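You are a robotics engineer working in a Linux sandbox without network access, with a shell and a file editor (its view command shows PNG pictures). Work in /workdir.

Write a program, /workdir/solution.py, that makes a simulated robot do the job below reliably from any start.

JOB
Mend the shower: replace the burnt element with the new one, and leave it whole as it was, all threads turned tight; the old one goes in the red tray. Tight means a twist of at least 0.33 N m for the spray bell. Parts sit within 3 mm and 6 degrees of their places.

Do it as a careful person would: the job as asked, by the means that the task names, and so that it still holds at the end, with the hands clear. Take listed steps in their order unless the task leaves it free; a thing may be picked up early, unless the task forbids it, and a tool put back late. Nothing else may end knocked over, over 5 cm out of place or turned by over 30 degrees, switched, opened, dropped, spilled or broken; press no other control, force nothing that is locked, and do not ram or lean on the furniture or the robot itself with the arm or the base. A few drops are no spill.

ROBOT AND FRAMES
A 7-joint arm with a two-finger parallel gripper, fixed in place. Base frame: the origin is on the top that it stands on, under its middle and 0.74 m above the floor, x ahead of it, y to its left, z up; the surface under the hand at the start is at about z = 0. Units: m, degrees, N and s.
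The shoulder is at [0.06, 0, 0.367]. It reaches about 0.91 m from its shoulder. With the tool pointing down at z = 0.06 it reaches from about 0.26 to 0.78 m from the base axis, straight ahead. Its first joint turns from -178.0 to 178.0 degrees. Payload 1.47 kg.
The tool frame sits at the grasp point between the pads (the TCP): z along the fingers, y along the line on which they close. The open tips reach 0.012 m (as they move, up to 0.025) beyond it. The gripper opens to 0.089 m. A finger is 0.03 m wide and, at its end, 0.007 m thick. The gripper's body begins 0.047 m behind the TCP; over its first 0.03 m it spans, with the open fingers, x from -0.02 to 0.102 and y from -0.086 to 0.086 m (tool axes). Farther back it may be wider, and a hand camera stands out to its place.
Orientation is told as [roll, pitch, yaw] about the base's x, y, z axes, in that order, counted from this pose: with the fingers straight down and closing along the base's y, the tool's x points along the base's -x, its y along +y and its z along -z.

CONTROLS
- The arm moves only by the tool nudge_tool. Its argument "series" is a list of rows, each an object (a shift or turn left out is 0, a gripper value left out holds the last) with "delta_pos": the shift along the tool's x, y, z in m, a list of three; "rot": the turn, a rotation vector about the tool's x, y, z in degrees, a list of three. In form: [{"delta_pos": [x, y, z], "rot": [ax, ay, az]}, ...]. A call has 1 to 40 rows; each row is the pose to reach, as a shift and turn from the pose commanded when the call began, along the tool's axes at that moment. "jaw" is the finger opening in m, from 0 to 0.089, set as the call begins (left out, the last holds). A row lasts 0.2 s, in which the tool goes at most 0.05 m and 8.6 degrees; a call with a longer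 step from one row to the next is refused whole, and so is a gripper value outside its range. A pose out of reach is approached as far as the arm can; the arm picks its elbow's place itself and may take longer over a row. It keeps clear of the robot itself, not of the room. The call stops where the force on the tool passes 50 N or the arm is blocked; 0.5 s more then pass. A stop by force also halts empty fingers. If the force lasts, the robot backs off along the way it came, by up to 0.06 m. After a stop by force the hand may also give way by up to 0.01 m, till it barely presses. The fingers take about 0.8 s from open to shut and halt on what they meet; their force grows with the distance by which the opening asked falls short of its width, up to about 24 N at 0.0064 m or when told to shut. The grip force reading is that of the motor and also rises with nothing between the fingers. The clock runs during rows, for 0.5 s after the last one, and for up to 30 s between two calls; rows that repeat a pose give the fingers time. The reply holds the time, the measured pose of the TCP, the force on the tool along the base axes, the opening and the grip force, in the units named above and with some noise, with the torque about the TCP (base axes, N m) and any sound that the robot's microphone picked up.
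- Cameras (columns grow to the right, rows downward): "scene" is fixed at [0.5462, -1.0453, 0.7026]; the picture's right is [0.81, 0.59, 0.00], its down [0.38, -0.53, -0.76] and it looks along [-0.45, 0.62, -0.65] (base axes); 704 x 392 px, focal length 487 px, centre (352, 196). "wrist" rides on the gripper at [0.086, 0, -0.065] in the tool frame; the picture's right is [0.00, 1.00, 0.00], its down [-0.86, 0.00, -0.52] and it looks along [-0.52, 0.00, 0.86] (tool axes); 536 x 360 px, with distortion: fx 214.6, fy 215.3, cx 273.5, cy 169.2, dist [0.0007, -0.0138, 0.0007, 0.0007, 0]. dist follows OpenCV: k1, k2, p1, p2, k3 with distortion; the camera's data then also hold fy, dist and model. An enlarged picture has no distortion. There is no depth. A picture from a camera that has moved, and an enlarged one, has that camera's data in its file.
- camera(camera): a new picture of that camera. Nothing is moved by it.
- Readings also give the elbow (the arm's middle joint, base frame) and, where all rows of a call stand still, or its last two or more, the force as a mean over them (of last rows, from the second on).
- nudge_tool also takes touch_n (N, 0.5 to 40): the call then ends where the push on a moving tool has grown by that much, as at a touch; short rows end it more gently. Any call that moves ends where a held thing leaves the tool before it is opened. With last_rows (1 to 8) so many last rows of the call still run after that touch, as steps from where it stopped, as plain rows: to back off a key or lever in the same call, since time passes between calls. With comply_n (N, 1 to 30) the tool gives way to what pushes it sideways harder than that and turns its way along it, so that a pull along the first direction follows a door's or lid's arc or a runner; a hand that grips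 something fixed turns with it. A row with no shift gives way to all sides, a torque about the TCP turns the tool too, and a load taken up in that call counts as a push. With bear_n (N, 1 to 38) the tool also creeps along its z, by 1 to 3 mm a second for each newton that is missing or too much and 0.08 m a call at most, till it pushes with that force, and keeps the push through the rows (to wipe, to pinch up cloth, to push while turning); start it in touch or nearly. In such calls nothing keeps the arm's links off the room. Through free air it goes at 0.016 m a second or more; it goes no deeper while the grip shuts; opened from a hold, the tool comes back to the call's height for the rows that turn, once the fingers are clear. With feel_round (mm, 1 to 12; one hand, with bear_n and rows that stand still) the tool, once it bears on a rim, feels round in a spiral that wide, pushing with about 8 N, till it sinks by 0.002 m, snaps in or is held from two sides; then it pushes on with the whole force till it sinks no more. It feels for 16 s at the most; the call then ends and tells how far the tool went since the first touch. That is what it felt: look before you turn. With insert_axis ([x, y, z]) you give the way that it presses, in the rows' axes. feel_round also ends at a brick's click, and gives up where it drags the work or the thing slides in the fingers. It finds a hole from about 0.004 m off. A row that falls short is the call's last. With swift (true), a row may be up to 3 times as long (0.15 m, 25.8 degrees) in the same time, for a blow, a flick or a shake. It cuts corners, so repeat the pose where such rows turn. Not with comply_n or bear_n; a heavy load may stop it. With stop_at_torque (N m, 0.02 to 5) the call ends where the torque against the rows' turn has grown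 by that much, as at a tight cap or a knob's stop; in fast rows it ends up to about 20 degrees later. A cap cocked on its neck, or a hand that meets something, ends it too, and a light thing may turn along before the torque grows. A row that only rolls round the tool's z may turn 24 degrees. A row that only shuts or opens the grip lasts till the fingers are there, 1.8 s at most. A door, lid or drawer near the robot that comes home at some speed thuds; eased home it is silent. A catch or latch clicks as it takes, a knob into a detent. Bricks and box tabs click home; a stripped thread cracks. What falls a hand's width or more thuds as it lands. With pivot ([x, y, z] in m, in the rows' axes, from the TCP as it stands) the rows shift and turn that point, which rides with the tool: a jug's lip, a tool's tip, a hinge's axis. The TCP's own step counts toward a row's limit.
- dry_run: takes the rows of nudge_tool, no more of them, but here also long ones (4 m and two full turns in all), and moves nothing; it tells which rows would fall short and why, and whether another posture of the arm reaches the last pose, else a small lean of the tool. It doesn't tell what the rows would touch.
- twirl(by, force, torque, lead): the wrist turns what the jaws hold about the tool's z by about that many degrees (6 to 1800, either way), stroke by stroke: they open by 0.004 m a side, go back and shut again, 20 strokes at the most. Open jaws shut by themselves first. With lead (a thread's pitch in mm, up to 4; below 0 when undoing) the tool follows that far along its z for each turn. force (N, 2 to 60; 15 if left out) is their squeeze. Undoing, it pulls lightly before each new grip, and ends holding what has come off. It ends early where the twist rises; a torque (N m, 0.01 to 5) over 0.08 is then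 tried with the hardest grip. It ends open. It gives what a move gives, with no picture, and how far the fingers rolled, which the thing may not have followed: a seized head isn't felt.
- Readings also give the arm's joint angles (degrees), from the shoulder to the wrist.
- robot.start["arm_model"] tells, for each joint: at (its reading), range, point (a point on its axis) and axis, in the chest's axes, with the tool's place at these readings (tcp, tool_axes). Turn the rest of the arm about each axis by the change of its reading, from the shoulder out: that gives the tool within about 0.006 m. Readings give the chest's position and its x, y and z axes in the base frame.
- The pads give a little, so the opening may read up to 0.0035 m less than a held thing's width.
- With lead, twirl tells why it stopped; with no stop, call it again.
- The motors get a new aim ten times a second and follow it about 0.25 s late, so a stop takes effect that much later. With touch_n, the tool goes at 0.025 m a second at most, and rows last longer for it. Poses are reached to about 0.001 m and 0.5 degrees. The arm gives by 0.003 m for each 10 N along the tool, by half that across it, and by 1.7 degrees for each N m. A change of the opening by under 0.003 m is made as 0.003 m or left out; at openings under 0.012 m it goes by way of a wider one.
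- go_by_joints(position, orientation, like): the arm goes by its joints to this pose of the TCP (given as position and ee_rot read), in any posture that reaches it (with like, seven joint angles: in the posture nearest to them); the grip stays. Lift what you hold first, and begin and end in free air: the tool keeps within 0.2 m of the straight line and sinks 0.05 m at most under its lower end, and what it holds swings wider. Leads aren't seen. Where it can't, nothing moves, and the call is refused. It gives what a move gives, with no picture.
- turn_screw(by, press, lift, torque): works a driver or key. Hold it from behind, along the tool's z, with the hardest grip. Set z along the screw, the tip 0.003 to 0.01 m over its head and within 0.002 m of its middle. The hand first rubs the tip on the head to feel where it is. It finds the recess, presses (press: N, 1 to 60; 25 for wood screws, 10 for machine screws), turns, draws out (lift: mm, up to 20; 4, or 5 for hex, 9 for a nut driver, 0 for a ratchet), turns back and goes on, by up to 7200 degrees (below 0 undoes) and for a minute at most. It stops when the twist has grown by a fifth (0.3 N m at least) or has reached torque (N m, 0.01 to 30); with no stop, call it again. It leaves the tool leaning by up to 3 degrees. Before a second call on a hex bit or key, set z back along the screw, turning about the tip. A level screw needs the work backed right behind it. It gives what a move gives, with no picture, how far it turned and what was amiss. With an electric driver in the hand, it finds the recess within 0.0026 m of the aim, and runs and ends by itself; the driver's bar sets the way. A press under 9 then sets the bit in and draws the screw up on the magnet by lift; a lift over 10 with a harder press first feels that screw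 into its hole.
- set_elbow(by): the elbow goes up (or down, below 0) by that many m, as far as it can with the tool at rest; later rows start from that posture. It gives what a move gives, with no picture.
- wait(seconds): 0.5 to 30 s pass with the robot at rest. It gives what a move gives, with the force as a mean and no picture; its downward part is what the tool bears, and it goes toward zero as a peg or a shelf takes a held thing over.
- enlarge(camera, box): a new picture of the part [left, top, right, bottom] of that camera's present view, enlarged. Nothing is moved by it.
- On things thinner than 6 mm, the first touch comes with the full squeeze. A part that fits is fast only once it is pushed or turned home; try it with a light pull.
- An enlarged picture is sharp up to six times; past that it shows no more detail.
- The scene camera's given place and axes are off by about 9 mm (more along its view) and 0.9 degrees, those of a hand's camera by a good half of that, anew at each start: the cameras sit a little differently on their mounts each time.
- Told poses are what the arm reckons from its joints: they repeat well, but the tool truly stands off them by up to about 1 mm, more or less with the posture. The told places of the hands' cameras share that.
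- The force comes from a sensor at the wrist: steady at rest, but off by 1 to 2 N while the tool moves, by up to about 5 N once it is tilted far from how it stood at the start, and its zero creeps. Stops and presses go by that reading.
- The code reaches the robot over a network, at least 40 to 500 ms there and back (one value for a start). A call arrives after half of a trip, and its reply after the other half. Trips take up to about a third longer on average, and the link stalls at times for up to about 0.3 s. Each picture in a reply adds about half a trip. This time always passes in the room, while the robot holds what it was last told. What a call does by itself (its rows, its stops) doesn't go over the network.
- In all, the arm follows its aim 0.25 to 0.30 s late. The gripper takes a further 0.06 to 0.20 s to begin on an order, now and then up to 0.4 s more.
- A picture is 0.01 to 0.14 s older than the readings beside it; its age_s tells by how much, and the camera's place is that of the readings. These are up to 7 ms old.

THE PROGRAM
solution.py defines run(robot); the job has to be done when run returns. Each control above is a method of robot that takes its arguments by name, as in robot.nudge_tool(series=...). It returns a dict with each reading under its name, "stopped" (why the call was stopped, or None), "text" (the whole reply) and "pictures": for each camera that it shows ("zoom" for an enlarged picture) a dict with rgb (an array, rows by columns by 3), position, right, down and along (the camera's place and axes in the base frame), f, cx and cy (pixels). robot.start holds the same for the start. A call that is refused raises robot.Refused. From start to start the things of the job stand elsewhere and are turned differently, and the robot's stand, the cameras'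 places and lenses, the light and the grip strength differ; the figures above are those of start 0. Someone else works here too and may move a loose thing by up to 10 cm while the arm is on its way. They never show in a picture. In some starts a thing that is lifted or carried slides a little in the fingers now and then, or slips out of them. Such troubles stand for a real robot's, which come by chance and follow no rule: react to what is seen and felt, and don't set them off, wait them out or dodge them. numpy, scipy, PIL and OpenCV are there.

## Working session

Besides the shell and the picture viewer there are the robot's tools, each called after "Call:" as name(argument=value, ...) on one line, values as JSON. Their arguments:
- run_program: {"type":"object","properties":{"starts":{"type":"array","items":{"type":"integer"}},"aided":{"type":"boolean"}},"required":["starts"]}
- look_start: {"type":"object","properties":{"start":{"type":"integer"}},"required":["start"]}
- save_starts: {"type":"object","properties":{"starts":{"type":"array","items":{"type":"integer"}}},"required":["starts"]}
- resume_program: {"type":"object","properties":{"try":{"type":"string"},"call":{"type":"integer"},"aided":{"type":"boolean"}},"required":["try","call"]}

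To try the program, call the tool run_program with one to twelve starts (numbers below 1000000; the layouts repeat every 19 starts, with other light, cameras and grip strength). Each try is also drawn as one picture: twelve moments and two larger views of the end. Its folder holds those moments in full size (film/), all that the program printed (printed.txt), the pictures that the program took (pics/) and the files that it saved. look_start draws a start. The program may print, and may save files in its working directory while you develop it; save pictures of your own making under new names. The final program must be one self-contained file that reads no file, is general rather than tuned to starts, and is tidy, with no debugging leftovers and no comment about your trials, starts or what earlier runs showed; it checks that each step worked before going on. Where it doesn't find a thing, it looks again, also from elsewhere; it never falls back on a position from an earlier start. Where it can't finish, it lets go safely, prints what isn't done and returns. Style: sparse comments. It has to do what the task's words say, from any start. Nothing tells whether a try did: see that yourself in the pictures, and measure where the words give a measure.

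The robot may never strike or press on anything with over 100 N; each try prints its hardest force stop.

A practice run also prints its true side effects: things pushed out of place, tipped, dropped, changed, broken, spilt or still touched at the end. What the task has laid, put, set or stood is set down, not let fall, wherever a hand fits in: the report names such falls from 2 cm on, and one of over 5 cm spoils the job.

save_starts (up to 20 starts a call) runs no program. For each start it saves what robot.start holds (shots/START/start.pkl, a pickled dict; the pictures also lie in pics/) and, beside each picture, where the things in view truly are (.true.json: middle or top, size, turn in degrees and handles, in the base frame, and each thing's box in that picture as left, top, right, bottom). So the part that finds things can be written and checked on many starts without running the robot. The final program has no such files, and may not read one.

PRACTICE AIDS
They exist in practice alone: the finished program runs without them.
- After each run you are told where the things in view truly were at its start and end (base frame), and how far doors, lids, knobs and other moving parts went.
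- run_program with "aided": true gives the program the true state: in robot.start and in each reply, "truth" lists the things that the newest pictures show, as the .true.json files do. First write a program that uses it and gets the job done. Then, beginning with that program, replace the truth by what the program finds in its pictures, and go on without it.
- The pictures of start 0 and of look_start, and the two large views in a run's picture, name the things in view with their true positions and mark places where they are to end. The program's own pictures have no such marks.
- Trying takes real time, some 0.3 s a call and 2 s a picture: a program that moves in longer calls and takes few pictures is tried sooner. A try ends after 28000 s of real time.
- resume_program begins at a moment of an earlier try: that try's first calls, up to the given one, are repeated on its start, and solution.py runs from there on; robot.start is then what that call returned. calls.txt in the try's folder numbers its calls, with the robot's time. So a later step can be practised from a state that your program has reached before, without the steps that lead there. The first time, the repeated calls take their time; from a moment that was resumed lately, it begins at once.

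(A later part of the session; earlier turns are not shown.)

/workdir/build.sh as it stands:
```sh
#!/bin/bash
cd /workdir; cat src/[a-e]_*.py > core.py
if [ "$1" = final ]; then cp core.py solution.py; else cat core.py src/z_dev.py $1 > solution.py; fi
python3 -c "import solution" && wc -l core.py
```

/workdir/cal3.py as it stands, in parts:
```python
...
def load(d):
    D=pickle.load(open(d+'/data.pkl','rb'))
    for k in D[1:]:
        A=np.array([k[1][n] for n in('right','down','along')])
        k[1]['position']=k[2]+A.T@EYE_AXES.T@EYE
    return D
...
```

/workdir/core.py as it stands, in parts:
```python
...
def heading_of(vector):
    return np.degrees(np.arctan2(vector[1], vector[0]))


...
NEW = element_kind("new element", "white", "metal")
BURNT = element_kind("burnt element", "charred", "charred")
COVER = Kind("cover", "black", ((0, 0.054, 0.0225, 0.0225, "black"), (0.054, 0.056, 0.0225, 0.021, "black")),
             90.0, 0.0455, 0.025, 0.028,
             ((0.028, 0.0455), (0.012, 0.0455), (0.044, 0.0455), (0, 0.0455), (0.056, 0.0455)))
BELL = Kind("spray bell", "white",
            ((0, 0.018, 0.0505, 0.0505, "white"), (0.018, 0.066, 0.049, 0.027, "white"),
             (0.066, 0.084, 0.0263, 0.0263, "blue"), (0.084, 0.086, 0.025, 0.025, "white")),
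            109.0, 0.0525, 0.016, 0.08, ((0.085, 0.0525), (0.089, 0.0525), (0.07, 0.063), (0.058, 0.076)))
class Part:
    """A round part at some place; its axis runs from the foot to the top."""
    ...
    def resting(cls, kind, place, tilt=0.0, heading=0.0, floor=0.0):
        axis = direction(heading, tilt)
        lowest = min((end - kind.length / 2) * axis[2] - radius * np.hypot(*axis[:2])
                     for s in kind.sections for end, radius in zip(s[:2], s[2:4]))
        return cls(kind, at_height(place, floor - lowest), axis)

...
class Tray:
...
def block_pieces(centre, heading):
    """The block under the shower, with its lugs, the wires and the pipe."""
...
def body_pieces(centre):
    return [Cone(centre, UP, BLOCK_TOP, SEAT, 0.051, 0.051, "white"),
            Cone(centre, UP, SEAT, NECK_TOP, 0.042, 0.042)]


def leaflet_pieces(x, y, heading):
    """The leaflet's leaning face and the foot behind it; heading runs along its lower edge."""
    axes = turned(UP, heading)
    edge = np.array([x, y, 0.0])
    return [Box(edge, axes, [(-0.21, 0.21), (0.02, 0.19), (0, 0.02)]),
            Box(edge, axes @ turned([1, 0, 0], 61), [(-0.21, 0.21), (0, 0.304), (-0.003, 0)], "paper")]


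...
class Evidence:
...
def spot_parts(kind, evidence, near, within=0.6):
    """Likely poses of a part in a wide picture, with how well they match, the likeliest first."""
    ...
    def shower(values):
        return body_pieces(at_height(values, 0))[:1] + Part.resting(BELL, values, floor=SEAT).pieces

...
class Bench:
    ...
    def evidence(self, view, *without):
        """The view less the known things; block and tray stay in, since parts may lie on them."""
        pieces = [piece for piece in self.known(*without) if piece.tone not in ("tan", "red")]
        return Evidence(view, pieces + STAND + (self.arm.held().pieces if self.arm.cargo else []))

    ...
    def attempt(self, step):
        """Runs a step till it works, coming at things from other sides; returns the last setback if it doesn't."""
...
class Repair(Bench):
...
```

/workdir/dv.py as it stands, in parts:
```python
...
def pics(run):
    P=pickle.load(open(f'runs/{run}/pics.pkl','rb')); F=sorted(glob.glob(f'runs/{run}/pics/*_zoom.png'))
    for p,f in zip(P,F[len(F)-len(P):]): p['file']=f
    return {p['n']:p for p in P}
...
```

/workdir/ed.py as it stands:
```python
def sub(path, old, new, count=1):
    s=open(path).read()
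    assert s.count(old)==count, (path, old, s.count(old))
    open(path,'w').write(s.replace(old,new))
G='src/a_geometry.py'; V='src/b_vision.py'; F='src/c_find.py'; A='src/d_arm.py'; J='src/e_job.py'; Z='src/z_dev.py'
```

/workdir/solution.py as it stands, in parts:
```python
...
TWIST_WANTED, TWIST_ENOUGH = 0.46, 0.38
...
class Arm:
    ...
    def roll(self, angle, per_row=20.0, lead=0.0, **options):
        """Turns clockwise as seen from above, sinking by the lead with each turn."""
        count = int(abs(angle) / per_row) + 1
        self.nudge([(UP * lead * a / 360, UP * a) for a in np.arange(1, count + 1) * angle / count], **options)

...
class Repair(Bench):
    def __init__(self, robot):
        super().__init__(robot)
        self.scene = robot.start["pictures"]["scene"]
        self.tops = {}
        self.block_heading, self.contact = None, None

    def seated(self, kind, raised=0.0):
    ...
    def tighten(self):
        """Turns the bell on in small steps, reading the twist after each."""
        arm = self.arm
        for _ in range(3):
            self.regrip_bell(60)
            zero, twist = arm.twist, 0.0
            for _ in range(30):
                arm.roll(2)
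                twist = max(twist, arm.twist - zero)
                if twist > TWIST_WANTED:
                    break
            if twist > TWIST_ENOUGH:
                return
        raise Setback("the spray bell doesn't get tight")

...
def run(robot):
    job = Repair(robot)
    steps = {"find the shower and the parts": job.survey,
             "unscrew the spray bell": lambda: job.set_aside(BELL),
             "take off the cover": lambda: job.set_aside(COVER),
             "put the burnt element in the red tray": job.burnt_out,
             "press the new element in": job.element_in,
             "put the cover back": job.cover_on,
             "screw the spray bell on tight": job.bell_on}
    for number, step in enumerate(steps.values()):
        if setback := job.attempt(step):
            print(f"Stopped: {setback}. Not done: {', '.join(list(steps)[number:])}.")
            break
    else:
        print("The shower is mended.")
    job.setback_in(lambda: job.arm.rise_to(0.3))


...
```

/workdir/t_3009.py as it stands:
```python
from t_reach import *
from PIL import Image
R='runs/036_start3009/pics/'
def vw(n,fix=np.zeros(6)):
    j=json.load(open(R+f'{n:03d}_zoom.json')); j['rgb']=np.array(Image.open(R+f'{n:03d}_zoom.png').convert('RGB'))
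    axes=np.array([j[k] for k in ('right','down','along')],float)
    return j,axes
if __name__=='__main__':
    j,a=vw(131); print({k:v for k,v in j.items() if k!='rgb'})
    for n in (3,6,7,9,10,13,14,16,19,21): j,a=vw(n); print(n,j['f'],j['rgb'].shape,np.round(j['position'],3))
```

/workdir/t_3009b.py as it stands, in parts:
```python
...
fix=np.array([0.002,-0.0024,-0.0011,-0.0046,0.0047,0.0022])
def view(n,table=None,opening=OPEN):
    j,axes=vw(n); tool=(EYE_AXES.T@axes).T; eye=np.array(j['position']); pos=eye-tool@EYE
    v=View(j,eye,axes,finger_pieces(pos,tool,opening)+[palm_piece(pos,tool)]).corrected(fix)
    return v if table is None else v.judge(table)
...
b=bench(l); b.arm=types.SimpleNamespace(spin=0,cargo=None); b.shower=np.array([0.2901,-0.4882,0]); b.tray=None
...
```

```bash
cd /workdir && cat > t_mk.py <<'EOF'
from t_3009b import *
import base64,zlib
v=view(153,table); P={}
for k in (BELL,COVER):
    f=spot_parts(k,b.evidence(v),b.shower); print(k.name,[(np.round(p.centre,3),p.tilt,round(m,2)) for p,m in f]); P[k.name]=f[0][0].centre.tolist()
leaf=b.fixed[-2]; e=leaf.centre-leaf.axes@[0,0.105,0.01]
open('hook_resume.py','w').write(f'''
import base64,zlib
def _run(r):
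    r.start = {{**r.start, 'pictures': {{c: r.r.camera(camera=c)['pictures'][c] for c in ('wrist','scene')}}}}
    job = Repair(r); job.shower = np.array({b.shower.tolist()}); job.arm.fix = np.array({fix.tolist()}); job.arm.table = np.array({table.tolist()})
    job.block_heading = {h}; job.contact = -45.0
    job.fixed = body_pieces(job.shower) + block_pieces(job.shower, {h}) + leaflet_pieces({e[0]}, {e[1]}, {heading_of(leaf.axes[:,0])})
    job.tray = Tray(0.594, -0.615, -52)
    job.bare = np.frombuffer(zlib.decompress(base64.b64decode({base64.b64encode(zlib.compress(b.bare.tobytes()))})), bool).reshape(job.bare.shape).copy()
    job.parts = {{BELL: Part.resting(BELL, {P['spray bell']}), COVER: Part.resting(COVER, {P['cover']}), NEW: Part.resting(NEW, [0.41, -0.49], 95.5, 90), BURNT: Part.resting(BURNT, [0.601, -0.627], floor=0.004)}}
    job.tops = {{BELL: 0.0, COVER: -0.0004, BURNT: 0.0}}
    print(job.attempt(job.element_in))
''')
EOF
python3 t_mk.py && ./build.sh hook_resume.py && sed -n 108,126p runs/036_start3009/calls.txt | tr '\n' ';'
```

```text
spray bell [(array([ 0.097, -0.558,  0.043]), np.float64(0.0), 0.34)]
cover [(array([ 0.107, -0.416,  0.028]), np.float64(0.0), 0.8), (array([-0.011, -0.927,  0.022]), np.float64(90.0), np.float64(0.34))]
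1588 core.py
108 211.1 s nudge_tool;109 214.0 s nudge_tool;110 215.3 s nudge_tool;111 216.8 s nudge_tool;112 224.7 s nudge_tool;113 226.0 s nudge_tool;114 228.1 s nudge_tool;115 230.1 s nudge_tool;116 230.3 s enlarge;117 230.9 s enlarge;118 241.9 s nudge_tool;119 244.6 s nudge_tool;120 249.2 s nudge_tool;121 251.3 s nudge_tool;122 252.6 s nudge_tool;123 255.5 s nudge_tool;124 257.2 s nudge_tool;125 257.3 s enlarge;126 257.7 s enlarge;
```

Call:
resume_program(try="036_start3009", call=115, aided=true)

```text
start 3009: the program ran to its end; ended at 367 s after 74 calls; force stops 0; side effects: none; picture: runs/038_start3009/film.png
truly, at the start (base frame, m): new element middle [0.419, -0.535, 0.015], turned 103.0 degrees; spray bell middle [0.29, -0.488, 0.105], turned -45.0 degrees; scrap tray top [0.594, -0.615, 0.004], turned -52.0 degrees; shower leaflet middle [0.452, -0.289, 0.133], turned -61.0 degrees
truly, at the end (base frame, m): heating chamber cover middle [0.103, -0.42, 0.028], turned -31.0 degrees; new element middle [0.29, -0.488, 0.086], turned -43.0 degrees; spray bell middle [0.1, -0.56, 0.043], turned 56.0 degrees; shower leaflet middle [0.454, -0.288, 0.133], turned -60.0 degrees
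[252s c7] SETBACK in take the hand can't get at the new element 
Setback: the hand can't get at the new element.
None
```

```bash
cd /workdir && grep -v "^~" runs/038_start3009/log.txt | head -48 | cut -c1-210
```

```text
>> element_in
>> fetch new element .
>> take_off new element
<< take_off False
>> upright new element .
>> find new element
>> hover [ 0.41  -0.49   0.024] 0.1300
1 232.1 nud 3  [0.4102, -0.4895, 0.1542] [0.3, 0.1, 125.4] F [-0.2, -0.4, -0.3] T 0.01 o 0.0888 q [-73, 39, 23, 94, -19, 50, 12] 
<< hover True
2 enlarge {'camera': 'wrist', 'box': [0, 0, 536, 360]}
<< fit_part (<new element [ 403.  -459.3   14.9] t96 h93>,0.6516)
<< fit_part (<new element [ 403.  -459.3   14.9] t96 h93>,0.6516)
>> inspect <new element [ 403.  -459.3   14.9] t96 h93>
3 enlarge {'camera': 'wrist', 'box': [189, 117, 333, 213]}
<< fit_part (<new element [ 404.  -459.3   14.9] t96 h88>,0.7717)
<< inspect <new element [ 404.  -459.3   14.9] t96 h88>
<< find <new element [ 404.  -459.3   14.9] t96 h88>
>> take <new element [ 404.  -459.3   14.9] t96 h88> .
>> shove <new element [ 404.  -459.3   14.9] t96 h88>
>> shoves <new element [ 404.  -459.3   14.9] t96 h88>
<< shoves .
4 241.0 nud 1 {'jaw': 0.0} [0.41, -0.4898, 0.154] [0.3, 0.1, 125.8] F [-0.19, -0.41, -0.44] T 0.0 o 0.0 q [-73, 39, 23, 94, -19, 50, 12] 
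5 243.1 nud 7  [0.3965, -0.4396, 0.0909] [0.1, -19.8, 126.8] F [-0.5, -0.6, -0.7] T -0.04 o 0.0 q [-67, 51, 21, 81, -17, 70, 10] 
6 247.8 nud 20 {'touch_n': 3.0} [0.3833, -0.4219, 0.0346] [0.1, -19.8, 126.8] F [-0.1, -0.7, -0.7] T -0.03 o 0.0 q [-68, 54, 20, 87, -19, 62, 12] 
7 252.5 nud 20 {'touch_n': 5} [0.414, -0.4736, 0.0353] [0.1, -19.8, 126.8] F [-0.7, -0.3, -0.5] T -0.03 o 0.0 q [-64, 66, 19, 63, -18, 72, 8] 
## SETBACK in take the hand can't get at the new element 
>> free_hand
8 253.8 nud 3  [0.4224, -0.485, 0.0728] [0.1, -19.7, 126.8] F [-0.4, -0.4, -1.1] T -0.03 o 0.0 q [-63, 65, 19, 58, -17, 78, 7] 
>> element_in
>> fetch new element .
>> take_off new element
<< take_off False
>> upright new element .
>> find new element
>> hover [ 0.404  -0.4593  0.024 ] 0.1300
9 256.1 nud 7  [0.4044, -0.4595, 0.1545] [0.3, 0.1, 126.9] F [-0.4, -0.5, -0.5] T 0.01 o 0.0 q [-73, 34, 23, 102, -18, 46, 12] 
10 257.7 nud 1 {'jaw': 0.089} [0.4044, -0.4595, 0.1543] [0.3, 0.1, 126.9] F [-0.37, -0.31, -0.4] T 0.01 o 0.0888 q [-73, 34, 23, 102, -18, 47, 12] 
<< hover True
11 enlarge {'camera': 'wrist', 'box': [0, 0, 536, 360]}
<< fit_part (<new element [ 430.4 -492.5   14.9] t96 h75>,0.7955)
<< fit_part (<new element [ 430.4 -492.5   14.9] t96 h75>,0.7955)
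>> inspect <new element [ 430.4 -492.5   14.9] t96 h75>
12 enlarge {'camera': 'wrist', 'box': [186, 42, 355, 156]}
<< fit_part (<new element [ 431.4 -492.5   14.9] t96 h74>,0.8351)
<< inspect <new element [ 431.4 -492.5   14.9] t96 h74>
<< find <new element [ 431.4 -492.5   14.9] t96 h74>
>> take <new element [ 431.4 -492.5   14.9] t96 h74> .
13 261.9 nud 11  [0.427, -0.5097, 0.0801] [0.0, 0.0, 73.7] F [-0.3, -0.1, -0.4] T 0.01 o 0.0883 q [-62, 50, 10, 85, -11, 45, 58] 
```

```bash
cd /workdir && python3 - <<'EOF'
from t_reach import *
for p in pickle.load(open('runs/038_start3009/pics.pkl','rb')):
    t=p['truth'].get('shower leaflet'); print(p['n'],t and (t['centre'],t['yaw']),end=' | ')
EOF
echo; grep -v "^~" runs/038_start3009/log.txt | grep "^[0-9]* [0-9]" | sed -n 10,40p | cut -c1-190; grep -v "^~" runs/038_start3009/log.txt | grep "^[0-9]* [0-9]" | tail -24 | cut -c1-170
```

```text
2 ([0.452, -0.289, 0.133], -61.0) | 3 ([0.452, -0.289, 0.133], -61.0) | 11 ([0.454, -0.288, 0.133], -60.0) | 12 ([0.454, -0.288, 0.133], -60.0) | 14 ([0.454, -0.288, 0.133], -60.0) | 24 ([0.454, -0.288, 0.133], -60.0) | 27 ([0.454, -0.288, 0.133], -60.0) | 28 ([0.454, -0.288, 0.133], -60.0) | 30 ([0.454, -0.288, 0.133], -60.0) | 42 ([0.454, -0.288, 0.133], -60.0) | 45 ([0.454, -0.288, 0.133], -60.0) | 46 ([0.454, -0.288, 0.133], -60.0) | 48 ([0.454, -0.288, 0.133], -60.0) | 55 ([0.454, -0.288, 0.133], -60.0) | 
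15 263.9 nud 1 {'jaw': 0.041} [0.4269, -0.5098, 0.0805] [0.0, 0.0, 73.7] F [-0.38, -0.04, -0.34] T 0.01 o 0.0412 q [-62, 50, 10, 85, -11, 45, 58] 
16 265.0 nud 2  [0.4266, -0.5102, 0.0622] [0.0, 0.0, 73.7] F [-0.3, 0.0, -0.5] T 0.01 o 0.0412 q [-62, 52, 9, 85, -11, 43, 58] 
17 267.9 nud 11 {'touch_n': 6} [0.4261, -0.509, 0.0303] [0.0, 0.0, 73.7] F [-0.4, -0.3, -0.3] T 0.01 o 0.0412 q [-62, 56, 10, 84, -13, 40, 59] 
18 269.2 nud 1 {'jaw': 0.0} [0.426, -0.509, 0.0305] [0.0, 0.0, 73.7] F [-0.49, -0.2, -0.19] T 0.01 o 0.032 q [-62, 56, 10, 84, -13, 40, 59] 
19 270.6 nud 4  [0.4263, -0.5095, 0.0603] [0.0, 0.0, 73.7] F [-0.4, -0.2, -0.6] T 0.01 o 0.032 q [-62, 52, 10, 85, -12, 43, 59] 
20 281.3 nud 26  [-0.0881, -0.4943, 0.0605] [0.3, 0.2, 131.6] F [-0.3, -0.2, -0.5] T 0.01 o 0.032 q [-119, 36, 11, 116, -14, 27, -47] 
21 284.4 nud 14 {'touch_n': 3.0} [-0.0883, -0.4946, 0.0303] [0.3, 0.2, 131.6] F [0.0, -0.3, 0.1] T 0.01 o 0.032 q [-118, 40, 11, 115, -17, 24, -45] S 12: touch; the commanded pose now lies o
22 285.7 nud 1 {'jaw': 0.05} [-0.0883, -0.4946, 0.0302] [0.3, 0.2, 131.6] F [-0.2, -0.16, -0.25] T 0.01 o 0.0504 q [-118, 40, 11, 115, -17, 24, -45] 
23 287.6 nud 6  [-0.0882, -0.4936, 0.0801] [0.3, 0.2, 131.6] F [-0.4, -0.2, -0.4] T 0.0 o 0.0504 q [-120, 33, 13, 117, -14, 30, -47] 
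25 291.2 nud 12  [-0.0998, -0.4823, 0.1544] [-0.1, 0.2, 71.9] F [-0.4, -0.6, -0.3] T 0.0 o 0.0504 q [-113, 21, 5, 119, -3, 38, 2] 
26 292.5 nud 1 {'jaw': 0.089} [-0.1001, -0.4827, 0.1542] [-0.1, 0.2, 71.9] F [-0.51, -0.38, -0.37] T 0.0 o 0.0888 q [-113, 21, 5, 119, -3, 38, 1] 
29 297.9 nud 16  [-0.1427, -0.434, 0.0576] [-0.1, 54.9, 130.5] F [0.3, 0.5, 0.7] T -0.06 o 0.0888 q [-153, 42, 20, 122, 72, 43, -154] 
31 299.6 nud 1 {'jaw': 0.0445} [-0.1426, -0.434, 0.0579] [-0.1, 54.8, 130.5] F [0.23, 0.53, 0.74] T -0.06 o 0.0449 q [-153, 42, 20, 122, 72, 43, -154] 
32 300.7 nud 2  [-0.1327, -0.4457, 0.0487] [-0.1, 54.8, 130.5] F [0.0, 0.3, 0.6] T -0.02 o 0.0449 q [-152, 44, 21, 121, 74, 41, -155] 
33 303.6 nud 11 {'touch_n': 6} [-0.1162, -0.464, 0.0295] [-0.1, 54.8, 130.5] F [0.1, 0.4, 0.9] T -0.01 o 0.0449 q [-149, 48, 22, 118, 77, 39, -157] 
34 305.1 nud 1 {'jaw': 0.0} [-0.1166, -0.4639, 0.0296] [-0.1, 54.8, 130.5] F [0.03, 0.3, 0.89] T -0.01 o 0.0248 q [-149, 48, 22, 118, 77, 39, -157] 
35 306.6 nud 4  [-0.1161, -0.4634, 0.0601] [-0.1, 54.8, 130.5] F [0.4, 0.0, 0.1] T -0.03 o 0.0248 q [-151, 43, 24, 121, 75, 39, -154] 
36 307.9 nud 3  [-0.1161, -0.4637, 0.0795] [-0.1, 54.8, 130.5] F [0.1, 0.3, 0.1] T -0.02 o 0.0248 q [-151, 39, 24, 123, 75, 40, -152] 
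37 311.1 nud 13  [-0.0922, -0.493, 0.0858] [0.3, -40.6, 130.6] F [-0.5, -0.7, -1.1] T -0.09 o 0.0248 q [-73, 55, -28, 86, -6, 71, -44] 
38 312.2 nud 2  [-0.0922, -0.4929, 0.0857] [0.2, -40.5, 130.6] F [-0.52, -0.67, -1.12] T -0.1 o 0.0248 q [-73, 55, -28, 86, -6, 71, -44] 
39 316.0 nud 18 {'touch_n': 3.0} [-0.0918, -0.4932, 0.0468] [0.2, -40.6, 130.6] F [-0.3, -0.4, -0.2] T -0.11 o 0.0248 q [-74, 60, -27, 84, -5, 68, -43] S 15: touch; the commanded pose now li
40 317.3 nud 1 {'jaw': 0.0428} [-0.0918, -0.4933, 0.0467] [0.2, -40.5, 130.6] F [-0.44, -0.76, -0.65] T -0.09 o 0.0423 q [-74, 60, -27, 84, -5, 68, -43] 
41 319.1 nud 6  [-0.0703, -0.5175, 0.0851] [0.2, -40.5, 130.6] F [-0.6, -0.8, -0.8] T -0.11 o 0.0423 q [-74, 59, -27, 78, -4, 76, -43] 
43 322.8 nud 12  [-0.1018, -0.4817, 0.1541] [0.0, 0.2, 71.3] F [-0.3, -0.3, -0.6] T 0.01 o 0.0423 q [-75, 26, -34, 118, 22, 41, -15] 
44 324.2 nud 1 {'jaw': 0.089} [-0.1019, -0.4817, 0.1539] [0.0, 0.2, 71.3] F [-0.42, -0.26, -0.57] T 0.01 o 0.0888 q [-75, 26, -34, 118, 22, 41, -15] 
47 328.0 nud 9  [-0.1021, -0.4804, 0.0987] [0.1, 0.0, 109.5] F [-0.6, -0.5, -0.4] T 0.0 o 0.0888 q [-84, 31, -23, 119, 22, 33, -53] 
49 329.9 nud 1 {'jaw': 0.0445} [-0.1021, -0.4804, 0.0989] [0.1, 0.1, 109.5] F [-0.5, -0.49, -0.41] T 0.0 o 0.0444 q [-84, 31, -23, 119, 22, 33, -53] 
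50 331.0 nud 2  [-0.1022, -0.4811, 0.081] [0.2, 0.2, 112.0] F [-0.7, -0.5, -0.2] T 0.0 o 0.0444 q [-86, 33, -21, 118, 23, 31, -57] 
51 333.9 nud 11 {'touch_n': 6} [-0.1026, -0.481, 0.0496] [0.2, 0.2, 112.0] F [-0.5, -0.5, -0.4] T 0.0 o 0.0444 q [-88, 38, -19, 117, 26, 27, -59] 
52 335.4 nud 1 {'jaw': 0.0} [-0.1025, -0.4807, 0.0492] [0.2, 0.2, 112.0] F [-0.48, -0.63, -0.18] T 0.0 o 0.0244 q [-88, 38, -19, 117, 26, 27, -59] 
53 336.9 nud 4  [-0.1021, -0.4798, 0.0787] [0.2, 0.2, 112.0] F [-0.3, -0.6, -0.9] T 0.0 o 0.0244 q [-86, 34, -21, 119, 23, 30, -57] 
47 328.0 nud 9  [-0.1021, -0.4804, 0.0987] [0.1, 0.0, 109.5] F [-0.6, -0.5, -0.4] T 0.0 o 0.0888 q [-84, 31, -23, 119, 22, 33, -53] 
49 329.9 nud 1 {'jaw': 0.0445} [-0.1021, -0.4804, 0.0989] [0.1, 0.1, 109.5] F [-0.5, -0.49, -0.41] T 0.0 o 0.0444 q [-84, 31, -23, 119, 22, 33, -53] 
50 331.0 nud 2  [-0.1022, -0.4811, 0.081] [0.2, 0.2, 112.0] F [-0.7, -0.5, -0.2] T 0.0 o 0.0444 q [-86, 33, -21, 118, 23, 31, -57] 
51 333.9 nud 11 {'touch_n': 6} [-0.1026, -0.481, 0.0496] [0.2, 0.2, 112.0] F [-0.5, -0.5, -0.4] T 0.0 o 0.0444 q [-88, 38, -19, 117, 26, 27, -59] 
52 335.4 nud 1 {'jaw': 0.0} [-0.1025, -0.4807, 0.0492] [0.2, 0.2, 112.0] F [-0.48, -0.63, -0.18] T 0.0 o 0.0244 q [-88, 38, -19, 117, 26, 27, -59] 
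53 336.9 nud 4  [-0.1021, -0.4798, 0.0787] [0.2, 0.2, 112.0] F [-0.3, -0.6, -0.9] T 0.0 o 0.0244 q [-86, 34, -21, 119, 23, 30, -57] 
54 341.2 nud 18  [0.2912, -0.4881, 0.1544] [-0.1, 0.2, 134.9] F [-0.3, -0.2, -0.8] T 0.01 o 0.0244 q [-50, 27, -14, 111, 10, 42, -26] 
56 342.5 nud 2  [0.2908, -0.4882, 0.154] [-0.1, 0.2, 137.5] F [-0.5, -0.5, -0.8] T 0.01 o 0.0244 q [-51, 27, -14, 111, 10, 41, -29] 
57 344.6 nud 7 {'touch_n': 4} [0.2908, -0.4889, 0.1331] [0.0, 0.2, 137.5] F [-0.5, -0.5, -0.7] T 0.01 o 0.0244 q [-51, 29, -13, 111, 10, 39, -29] 
58 347.2 nud 10 {'touch_n': 4} [0.2903, -0.4891, 0.1125] [0.0, 0.2, 137.4] F [-0.5, -0.5, 0.5] T 0.01 o 0.0244 q [-52, 32, -13, 111, 11, 36, -30] S 10: touch; the command
59 348.5 nud 1 {'jaw': 0.0424} [0.2903, -0.489, 0.1124] [0.0, 0.2, 137.5] F [-0.51, -0.58, -0.07] T 0.01 o 0.0421 q [-52, 32, -13, 111, 11, 36, -30] 
60 350.0 nud 4  [0.2898, -0.4886, 0.1424] [0.0, 0.2, 137.5] F [-0.4, -0.6, -0.5] T 0.0 o 0.0421 q [-51, 28, -14, 111, 10, 40, -29] 
61 351.3 nud 3  [0.29, -0.4882, 0.1507] [0.0, 0.2, 137.5] F [-0.3, -0.6, -0.6] T 0.01 o 0.0421 q [-51, 27, -14, 111, 10, 41, -29] 
62 352.8 nud 1 {'jaw': 0.0} [0.2901, -0.4883, 0.1506] [0.0, 0.2, 137.5] F [-0.28, -0.67, -0.53] T 0.02 o 0.0 q [-51, 27, -14, 111, 10, 41, -29] 
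63 355.0 nud 8 {'touch_n': 3.0} [0.2905, -0.4886, 0.1361] [0.0, 0.2, 137.5] F [-0.9, -0.4, 0.0] T 0.01 o 0.0 q [-51, 29, -13, 111, 10, 39, -29] S 8: touch; the commanded 
64 356.3 nud 3  [0.2905, -0.4888, 0.1361] [0.0, 0.2, 137.4] F [-1.43, 0.9, 3.4] T 0.0 o 0.0 q [-51, 29, -13, 111, 10, 39, -29] 
65 357.6 nud 3  [0.2903, -0.4887, 0.136] [0.0, 0.3, 137.4] F [-1.26, 0.86, 6.29] T 0.01 o 0.0 q [-51, 29, -13, 112, 10, 39, -29] 
66 358.9 nud 3  [0.2903, -0.4889, 0.1359] [0.0, 0.3, 137.4] F [-1.84, 2.12, 9.87] T 0.01 o 0.0 q [-51, 29, -13, 111, 10, 39, -29] 
67 360.2 nud 3  [0.2899, -0.4896, 0.1359] [0.0, 0.4, 137.4] F [-1.77, 2.93, 12.93] T 0.01 o 0.0 q [-51, 29, -13, 111, 11, 39, -29] 
68 361.4 nud 3  [0.29, -0.4886, 0.1351] [0.0, 0.3, 137.4] F [-2.0, 3.95, 15.46] T 0.0 o 0.0 q [-51, 29, -13, 112, 10, 39, -29]  heard: snap
69 362.9 nud 4  [0.2899, -0.4882, 0.143] [0.0, 0.2, 137.5] F [-0.4, -0.7, -0.6] T 0.01 o 0.0 q [-51, 28, -14, 112, 10, 40, -29] 
70 364.4 nud 4  [0.2899, -0.4873, 0.1409] [0.0, 0.2, 137.5] F [-0.4, -0.6, -0.4] T 0.01 o 0.0 q [-51, 28, -14, 112, 10, 40, -29] 
71 366.0 nud 4 {'touch_n': 3.0} [0.2903, -0.4883, 0.1349] [0.0, 0.2, 137.5] F [-0.4, -0.6, -0.1] T 0.02 o 0.0 q [-51, 29, -14, 111, 11, 39, -29] S 4: touch; the commanded
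72 367.1 nud 2  [0.2901, -0.4875, 0.15] [0.0, 0.3, 137.5] F [-0.6, -0.6, -0.5] T 0.01 o 0.0 q [-51, 27, -14, 112, 10, 41, -29] 
```

View /workdir/runs/038_start3009/film.png

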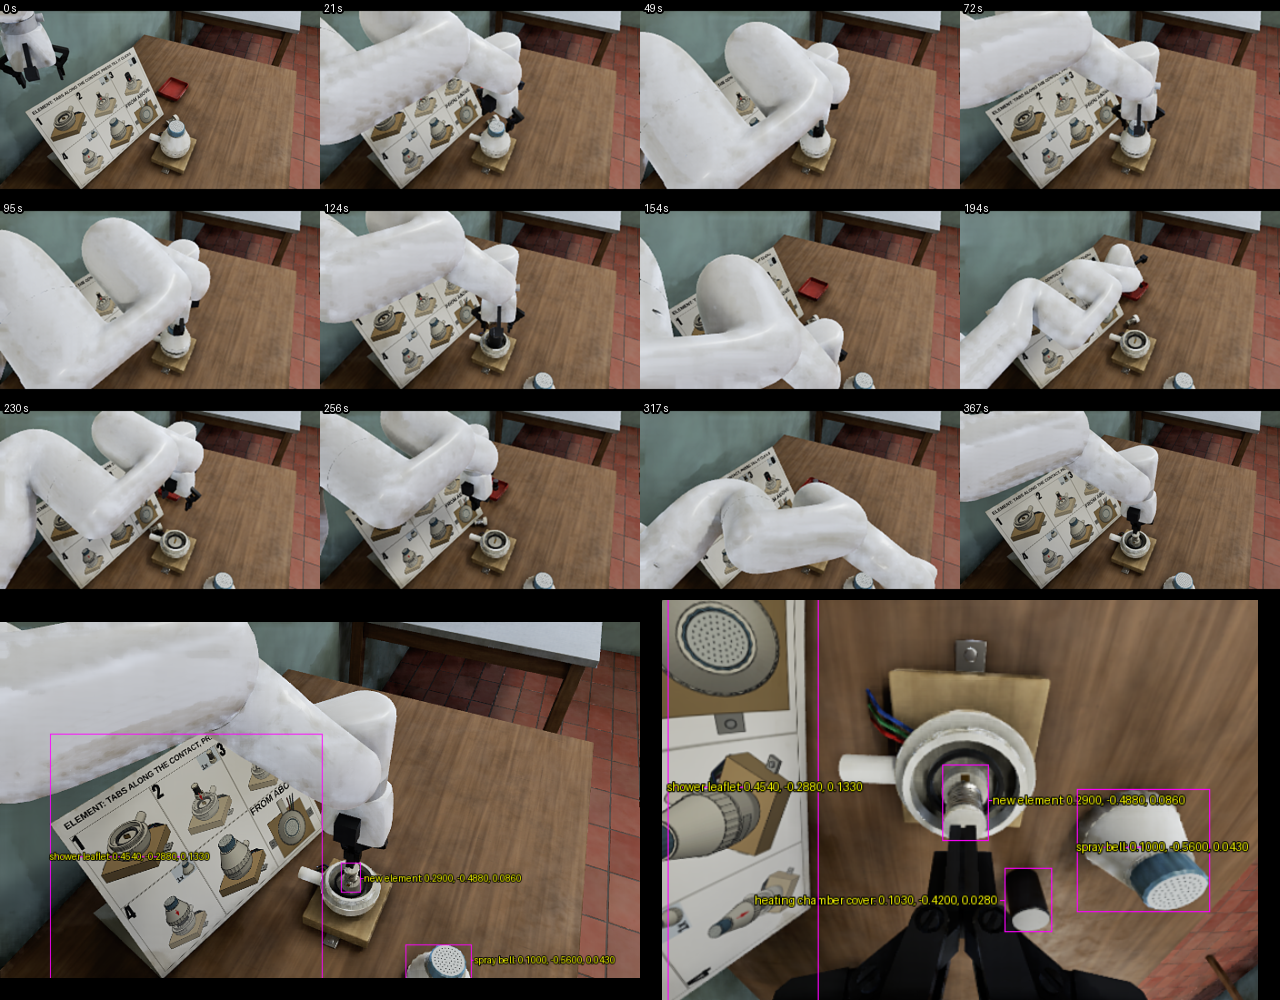

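```bash
cd /workdir && cat > /tmp/e3.py <<'EOF'
from ed import *
sub(J, '''        self.block_heading, self.contact = None, None
''', '''        self.block_heading, self.contact, self.twist = None, None, None
''')
sub(J, '''            zero, twist = arm.twist, 0.0
            for _ in range(30):
                arm.roll(2)
                twist = max(twist, arm.twist - zero)
                if twist > TWIST_WANTED:
                    break
            if twist > TWIST_ENOUGH:
''', '''            zero, self.twist = arm.twist, 0.0
            for _ in range(30):
                arm.roll(2)
                self.twist = max(self.twist, arm.twist - zero)
                if self.twist > TWIST_WANTED:
                    break
            if self.twist > TWIST_ENOUGH:
''')
sub(J, '''print("The shower is mended.")''', '''print(f"The shower is mended, with the spray bell tight at {job.twist:.2f} N m.")''')
EOF
python3 /tmp/e3.py && ./build.sh final && awk 'length>120{print FILENAME": "FNR}' solution.py; grep -c "_say\|truth\|pickle" solution.py; cp solution.py old/final_039.py; rm -rf old/src_039; cp -r src old/src_039
```

```text
1588 core.py
0
```

Call:
run_program(starts=[3012,3013,3014,3015,3016,3017,3018,3019,3020,3021,3022,3023])

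```text
start 3012: the program ran to its end; ended at 532 s after 251 calls; force stops 0; side effects: none; picture: runs/039_start3012/film.png
truly, at the start (base frame, m): new element middle [0.526, 0.347, 0.015], turned 17.0 degrees; spray bell middle [0.573, 0.276, 0.105], turned -135.0 degrees; scrap tray top [0.401, 0.106, 0.004], turned 164.0 degrees; red tray middle [0.401, 0.106, 0.011], turned 164.0 degrees
truly, at the end (base frame, m): spray bell middle [0.573, 0.276, 0.106], turned 35.0 degrees; burnt element middle [0.401, 0.104, 0.028], turned -135.0 degrees; scrap tray top [0.401, 0.106, 0.004], turned 164.0 degrees; shower leaflet middle [0.704, 0.048, 0.133], turned -143.0 degrees; red tray middle [0.401, 0.106, 0.011], turned 164.0 degrees
The shower is mended, with the spray bell tight at 0.48 N m.

start 3013: the program ran to its end; ended at 485 s after 248 calls; force stops 0; side effects: none; picture: runs/039_start3013/film.png
truly, at the start (base frame, m): new element middle [0.284, -0.458, 0.015], turned -135.0 degrees; spray bell middle [0.219, -0.346, 0.105], turned -45.0 degrees; scrap tray top [0.442, -0.494, 0.004], turned -36.0 degrees
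truly, at the end (base frame, m): spray bell middle [0.219, -0.346, 0.106], turned -134.0 degrees; burnt element middle [0.442, -0.496, 0.028], turned -45.0 degrees; scrap tray top [0.443, -0.495, 0.004], turned -36.0 degrees; shower leaflet middle [0.423, -0.195, 0.133], turned -39.0 degrees; red tray middle [0.443, -0.495, 0.011], turned -36.0 degrees
The shower is mended, with the spray bell tight at 0.50 N m.

start 3014: the program ran to its end; ended at 574 s after 306 calls; force stops 0; side effects: none; picture: runs/039_start3014/film.png
truly, at the start (base frame, m): new element middle [0.083, -0.481, 0.015], turned -85.0 degrees; spray bell middle [0.148, -0.417, 0.105], turned -45.0 degrees; scrap tray top [0.304, -0.66, 0.004], turned -71.0 degrees; shower leaflet middle [0.33, -0.315, 0.133], turned -46.0 degrees
truly, at the end (base frame, m): spray bell middle [0.148, -0.417, 0.106], turned 88.0 degrees; burnt element middle [0.305, -0.66, 0.028], turned -45.0 degrees; scrap tray top [0.304, -0.66, 0.004], turned -71.0 degrees; shower leaflet middle [0.33, -0.315, 0.133], turned -46.0 degrees; red tray middle [0.304, -0.66, 0.011], turned -71.0 degrees
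Setback: the spray bell slipped out of the fingers.
Setback: the spray bell slipped out of the fingers.
The shower is mended, with the spray bell tight at 0.47 N m.

start 3015: the program ran to its end; ended at 597 s after 331 calls; force stops 0; side effects: none; picture: runs/039_start3015/film.png
truly, at the start (base frame, m): new element middle [0.302, -0.571, 0.015], turned 149.0 degrees; spray bell middle [0.184, -0.382, 0.105], turned -45.0 degrees; scrap tray top [0.403, -0.628, 0.004], turned -37.0 degrees
truly, at the end (base frame, m): spray bell middle [0.184, -0.382, 0.106], turned 155.0 degrees; burnt element middle [0.405, -0.629, 0.028], turned -41.0 degrees; scrap tray top [0.403, -0.628, 0.004], turned -37.0 degrees; shower leaflet middle [0.439, -0.289, 0.133], turned -44.0 degrees; red tray middle [0.403, -0.628, 0.011], turned -37.0 degrees
Setback: the cover slipped out of the fingers.
Setback: the cover slipped out of the fingers.
The shower is mended, with the spray bell tight at 0.49 N m.

start 3016: the program ran to its end; ended at 478 s after 253 calls; force stops 0; side effects: none; picture: runs/039_start3016/film.png
truly, at the start (base frame, m): new element middle [0.277, -0.517, 0.015], turned 26.0 degrees; spray bell middle [0.255, -0.382, 0.105], turned -45.0 degrees; scrap tray top [0.414, -0.547, 0.004], turned -54.0 degrees
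truly, at the end (base frame, m): spray bell middle [0.255, -0.382, 0.106], turned -133.0 degrees; burnt element middle [0.414, -0.549, 0.028], turned -45.0 degrees; scrap tray top [0.414, -0.548, 0.004], turned -54.0 degrees; red tray middle [0.414, -0.548, 0.011], turned -54.0 degrees; shower leaflet middle [0.552, -0.261, 0.133], turned -29.0 degrees
Setback: the new element is no longer where it was seen.
The shower is mended, with the spray bell tight at 0.50 N m.

start 3017: the program ran to its end; ended at 547 s after 255 calls; force stops 0; side effects: none; picture: runs/039_start3017/film.png
truly, at the start (base frame, m): new element middle [0.308, -0.47, 0.015], turned -58.0 degrees; spray bell middle [0.219, -0.417, 0.105], turned -45.0 degrees; scrap tray top [0.373, -0.574, 0.004], turned 43.0 degrees; shower leaflet middle [0.47, -0.315, 0.133], turned -33.0 degrees
truly, at the end (base frame, m): spray bell middle [0.219, -0.417, 0.106], turned -139.0 degrees; burnt element middle [0.373, -0.574, 0.028], turned -45.0 degrees; scrap tray top [0.373, -0.574, 0.004], turned 43.0 degrees; shower leaflet middle [0.47, -0.315, 0.133], turned -33.0 degrees; red tray middle [0.373, -0.574, 0.011], turned 43.0 degrees
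The shower is mended, with the spray bell tight at 0.49 N m.

start 3018: the program ran to its end; ended at 601 s after 248 calls; force stops 0; side effects: none; picture: runs/039_start3018/film.png
truly, at the start (base frame, m): new element middle [0.657, -0.197, 0.015], turned 107.0 degrees; spray bell middle [0.5, -0.24, 0.105], turned 0.0 degrees; scrap tray top [0.821, -0.168, 0.004], turned -24.0 degrees
truly, at the end (base frame, m): spray bell middle [0.5, -0.24, 0.106], turned -93.0 degrees; burnt element middle [0.832, -0.169, 0.028], turned 5.0 degrees; scrap tray top [0.821, -0.168, 0.004], turned -24.0 degrees; shower leaflet middle [0.571, 0.021, 0.133], turned -2.0 degrees; red tray middle [0.821, -0.168, 0.011], turned -24.0 degrees
The shower is mended, with the spray bell tight at 0.51 N m.

start 3019: the program ran to its end; ended at 527 s after 250 calls; force stops 0; side effects: none; picture: runs/039_start3019/film.png
truly, at the start (base frame, m): new element middle [0.344, -0.505, 0.015], turned -156.0 degrees; spray bell middle [0.148, -0.417, 0.105], turned -45.0 degrees; scrap tray top [0.245, -0.599, 0.004], turned -26.0 degrees; shower leaflet middle [0.337, -0.268, 0.133], turned -41.0 degrees; red tray middle [0.245, -0.599, 0.011], turned -26.0 degrees
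truly, at the end (base frame, m): spray bell middle [0.148, -0.417, 0.106], turned 149.0 degrees; burnt element middle [0.245, -0.599, 0.028], turned -45.0 degrees; scrap tray top [0.245, -0.599, 0.004], turned -26.0 degrees; shower leaflet middle [0.337, -0.268, 0.133], turned -41.0 degrees; red tray middle [0.245, -0.599, 0.011], turned -26.0 degrees
The shower is mended, with the spray bell tight at 0.49 N m.

start 3020: the program ran to its end; ended at 495 s after 249 calls; force stops 0; side effects: none; picture: runs/039_start3020/film.png
truly, at the start (base frame, m): new element middle [0.337, -0.564, 0.015], turned 170.0 degrees; spray bell middle [0.29, -0.346, 0.105], turned -45.0 degrees; scrap tray top [0.454, -0.45, 0.004], turned 4.0 degrees; shower leaflet middle [0.586, -0.243, 0.133], turned -38.0 degrees
truly, at the end (base frame, m): spray bell middle [0.29, -0.346, 0.106], turned -143.0 degrees; burnt element middle [0.455, -0.45, 0.028], turned -45.0 degrees; scrap tray top [0.454, -0.45, 0.004], turned 4.0 degrees; red tray middle [0.454, -0.45, 0.011], turned 4.0 degrees; shower leaflet middle [0.586, -0.243, 0.133], turned -38.0 degrees
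The shower is mended, with the spray bell tight at 0.49 N m.

start 3021: the program ran to its end; ended at 482 s after 249 calls; force stops 0; side effects: none; picture: runs/039_start3021/film.png
truly, at the start (base frame, m): new element middle [0.128, -0.567, 0.015], turned -64.0 degrees; spray bell middle [0.219, -0.488, 0.105], turned -45.0 degrees; scrap tray top [0.301, -0.647, 0.004], turned 48.0 degrees; shower leaflet middle [0.427, -0.304, 0.133], turned -38.0 degrees
truly, at the end (base frame, m): spray bell middle [0.219, -0.488, 0.106], turned -129.0 degrees; burnt element middle [0.299, -0.648, 0.028], turned -45.0 degrees; scrap tray top [0.301, -0.647, 0.004], turned 48.0 degrees; red tray middle [0.301, -0.647, 0.011], turned 48.0 degrees; shower leaflet middle [0.427, -0.304, 0.133], turned -38.0 degrees
The shower is mended, with the spray bell tight at 0.48 N m.

start 3022: the program ran to its end; ended at 466 s after 247 calls; force stops 0; side effects: none; picture: runs/039_start3022/film.png
truly, at the start (base frame, m): new element middle [0.324, -0.521, 0.015], turned -179.0 degrees; spray bell middle [0.184, -0.382, 0.105], turned -45.0 degrees; scrap tray top [0.409, -0.603, 0.004], turned -64.0 degrees; shower leaflet middle [0.352, -0.143, 0.133], turned -40.0 degrees; red tray middle [0.409, -0.603, 0.011], turned -64.0 degrees
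truly, at the end (base frame, m): spray bell middle [0.184, -0.382, 0.106], turned 155.0 degrees; burnt element middle [0.41, -0.604, 0.028], turned -45.0 degrees; scrap tray top [0.409, -0.603, 0.004], turned -64.0 degrees; shower leaflet middle [0.352, -0.143, 0.133], turned -40.0 degrees; red tray middle [0.409, -0.603, 0.011], turned -64.0 degrees
The shower is mended, with the spray bell tight at 0.49 N m.

start 3023: the program ran to its end; ended at 475 s after 261 calls; force stops 0; side effects: none; picture: runs/039_start3023/film.png
truly, at the start (base frame, m): new element middle [0.186, -0.478, 0.015], turned 25.0 degrees; spray bell middle [0.219, -0.346, 0.105], turned -45.0 degrees; scrap tray top [0.392, -0.617, 0.004], turned -42.0 degrees; shower leaflet middle [0.423, -0.109, 0.133], turned -52.0 degrees
truly, at the end (base frame, m): spray bell middle [0.219, -0.346, 0.106], turned 132.0 degrees; burnt element middle [0.392, -0.617, 0.028], turned -45.0 degrees; scrap tray top [0.392, -0.617, 0.004], turned -42.0 degrees; shower leaflet middle [0.423, -0.109, 0.133], turned -52.0 degrees; red tray middle [0.392, -0.617, 0.011], turned -42.0 degrees
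Setback: the cover slipped out of the fingers.
The shower is mended, with the spray bell tight at 0.49 N m.
```

```bash
cd /workdir && python3 - <<'EOF'
from PIL import Image, ImageDraw
import glob
W,H=268,178
im=Image.new('RGB',(W*6,H*8))
for i,s in enumerate(range(3012,3024)):
    d=f'runs/039_start{s}'
    f=Image.open(d+'/film.png').convert('RGB')
    pics=sorted(glob.glob(d+'/pics/*_zoom.png'))
    tiles=[Image.open(pics[-1]).convert('RGB'),f.crop((0,622,640,978)),f.crop((662,600,1258,1000))]
    film=sorted(glob.glob(d+'/film/*.png'))
    tiles=[Image.open(film[9]).convert('RGB')]+tiles
    for j,t in enumerate(tiles):
        t=t.resize((W,H)); ImageDraw.Draw(t).text((3,3),str(s),fill='cyan'); im.paste(t,(i%6*W,(i//6*4+j)*H))
im.save('v/a.png')
EOF
grep -il "fell\|fall\|dropped" runs/039_*/printed.txt; ls -d runs/0{27,28,29,31}_start* | awk -F start '$2%19==12{print}'
```

```text
runs/028_start126
runs/029_start1000
runs/031_start2007
```

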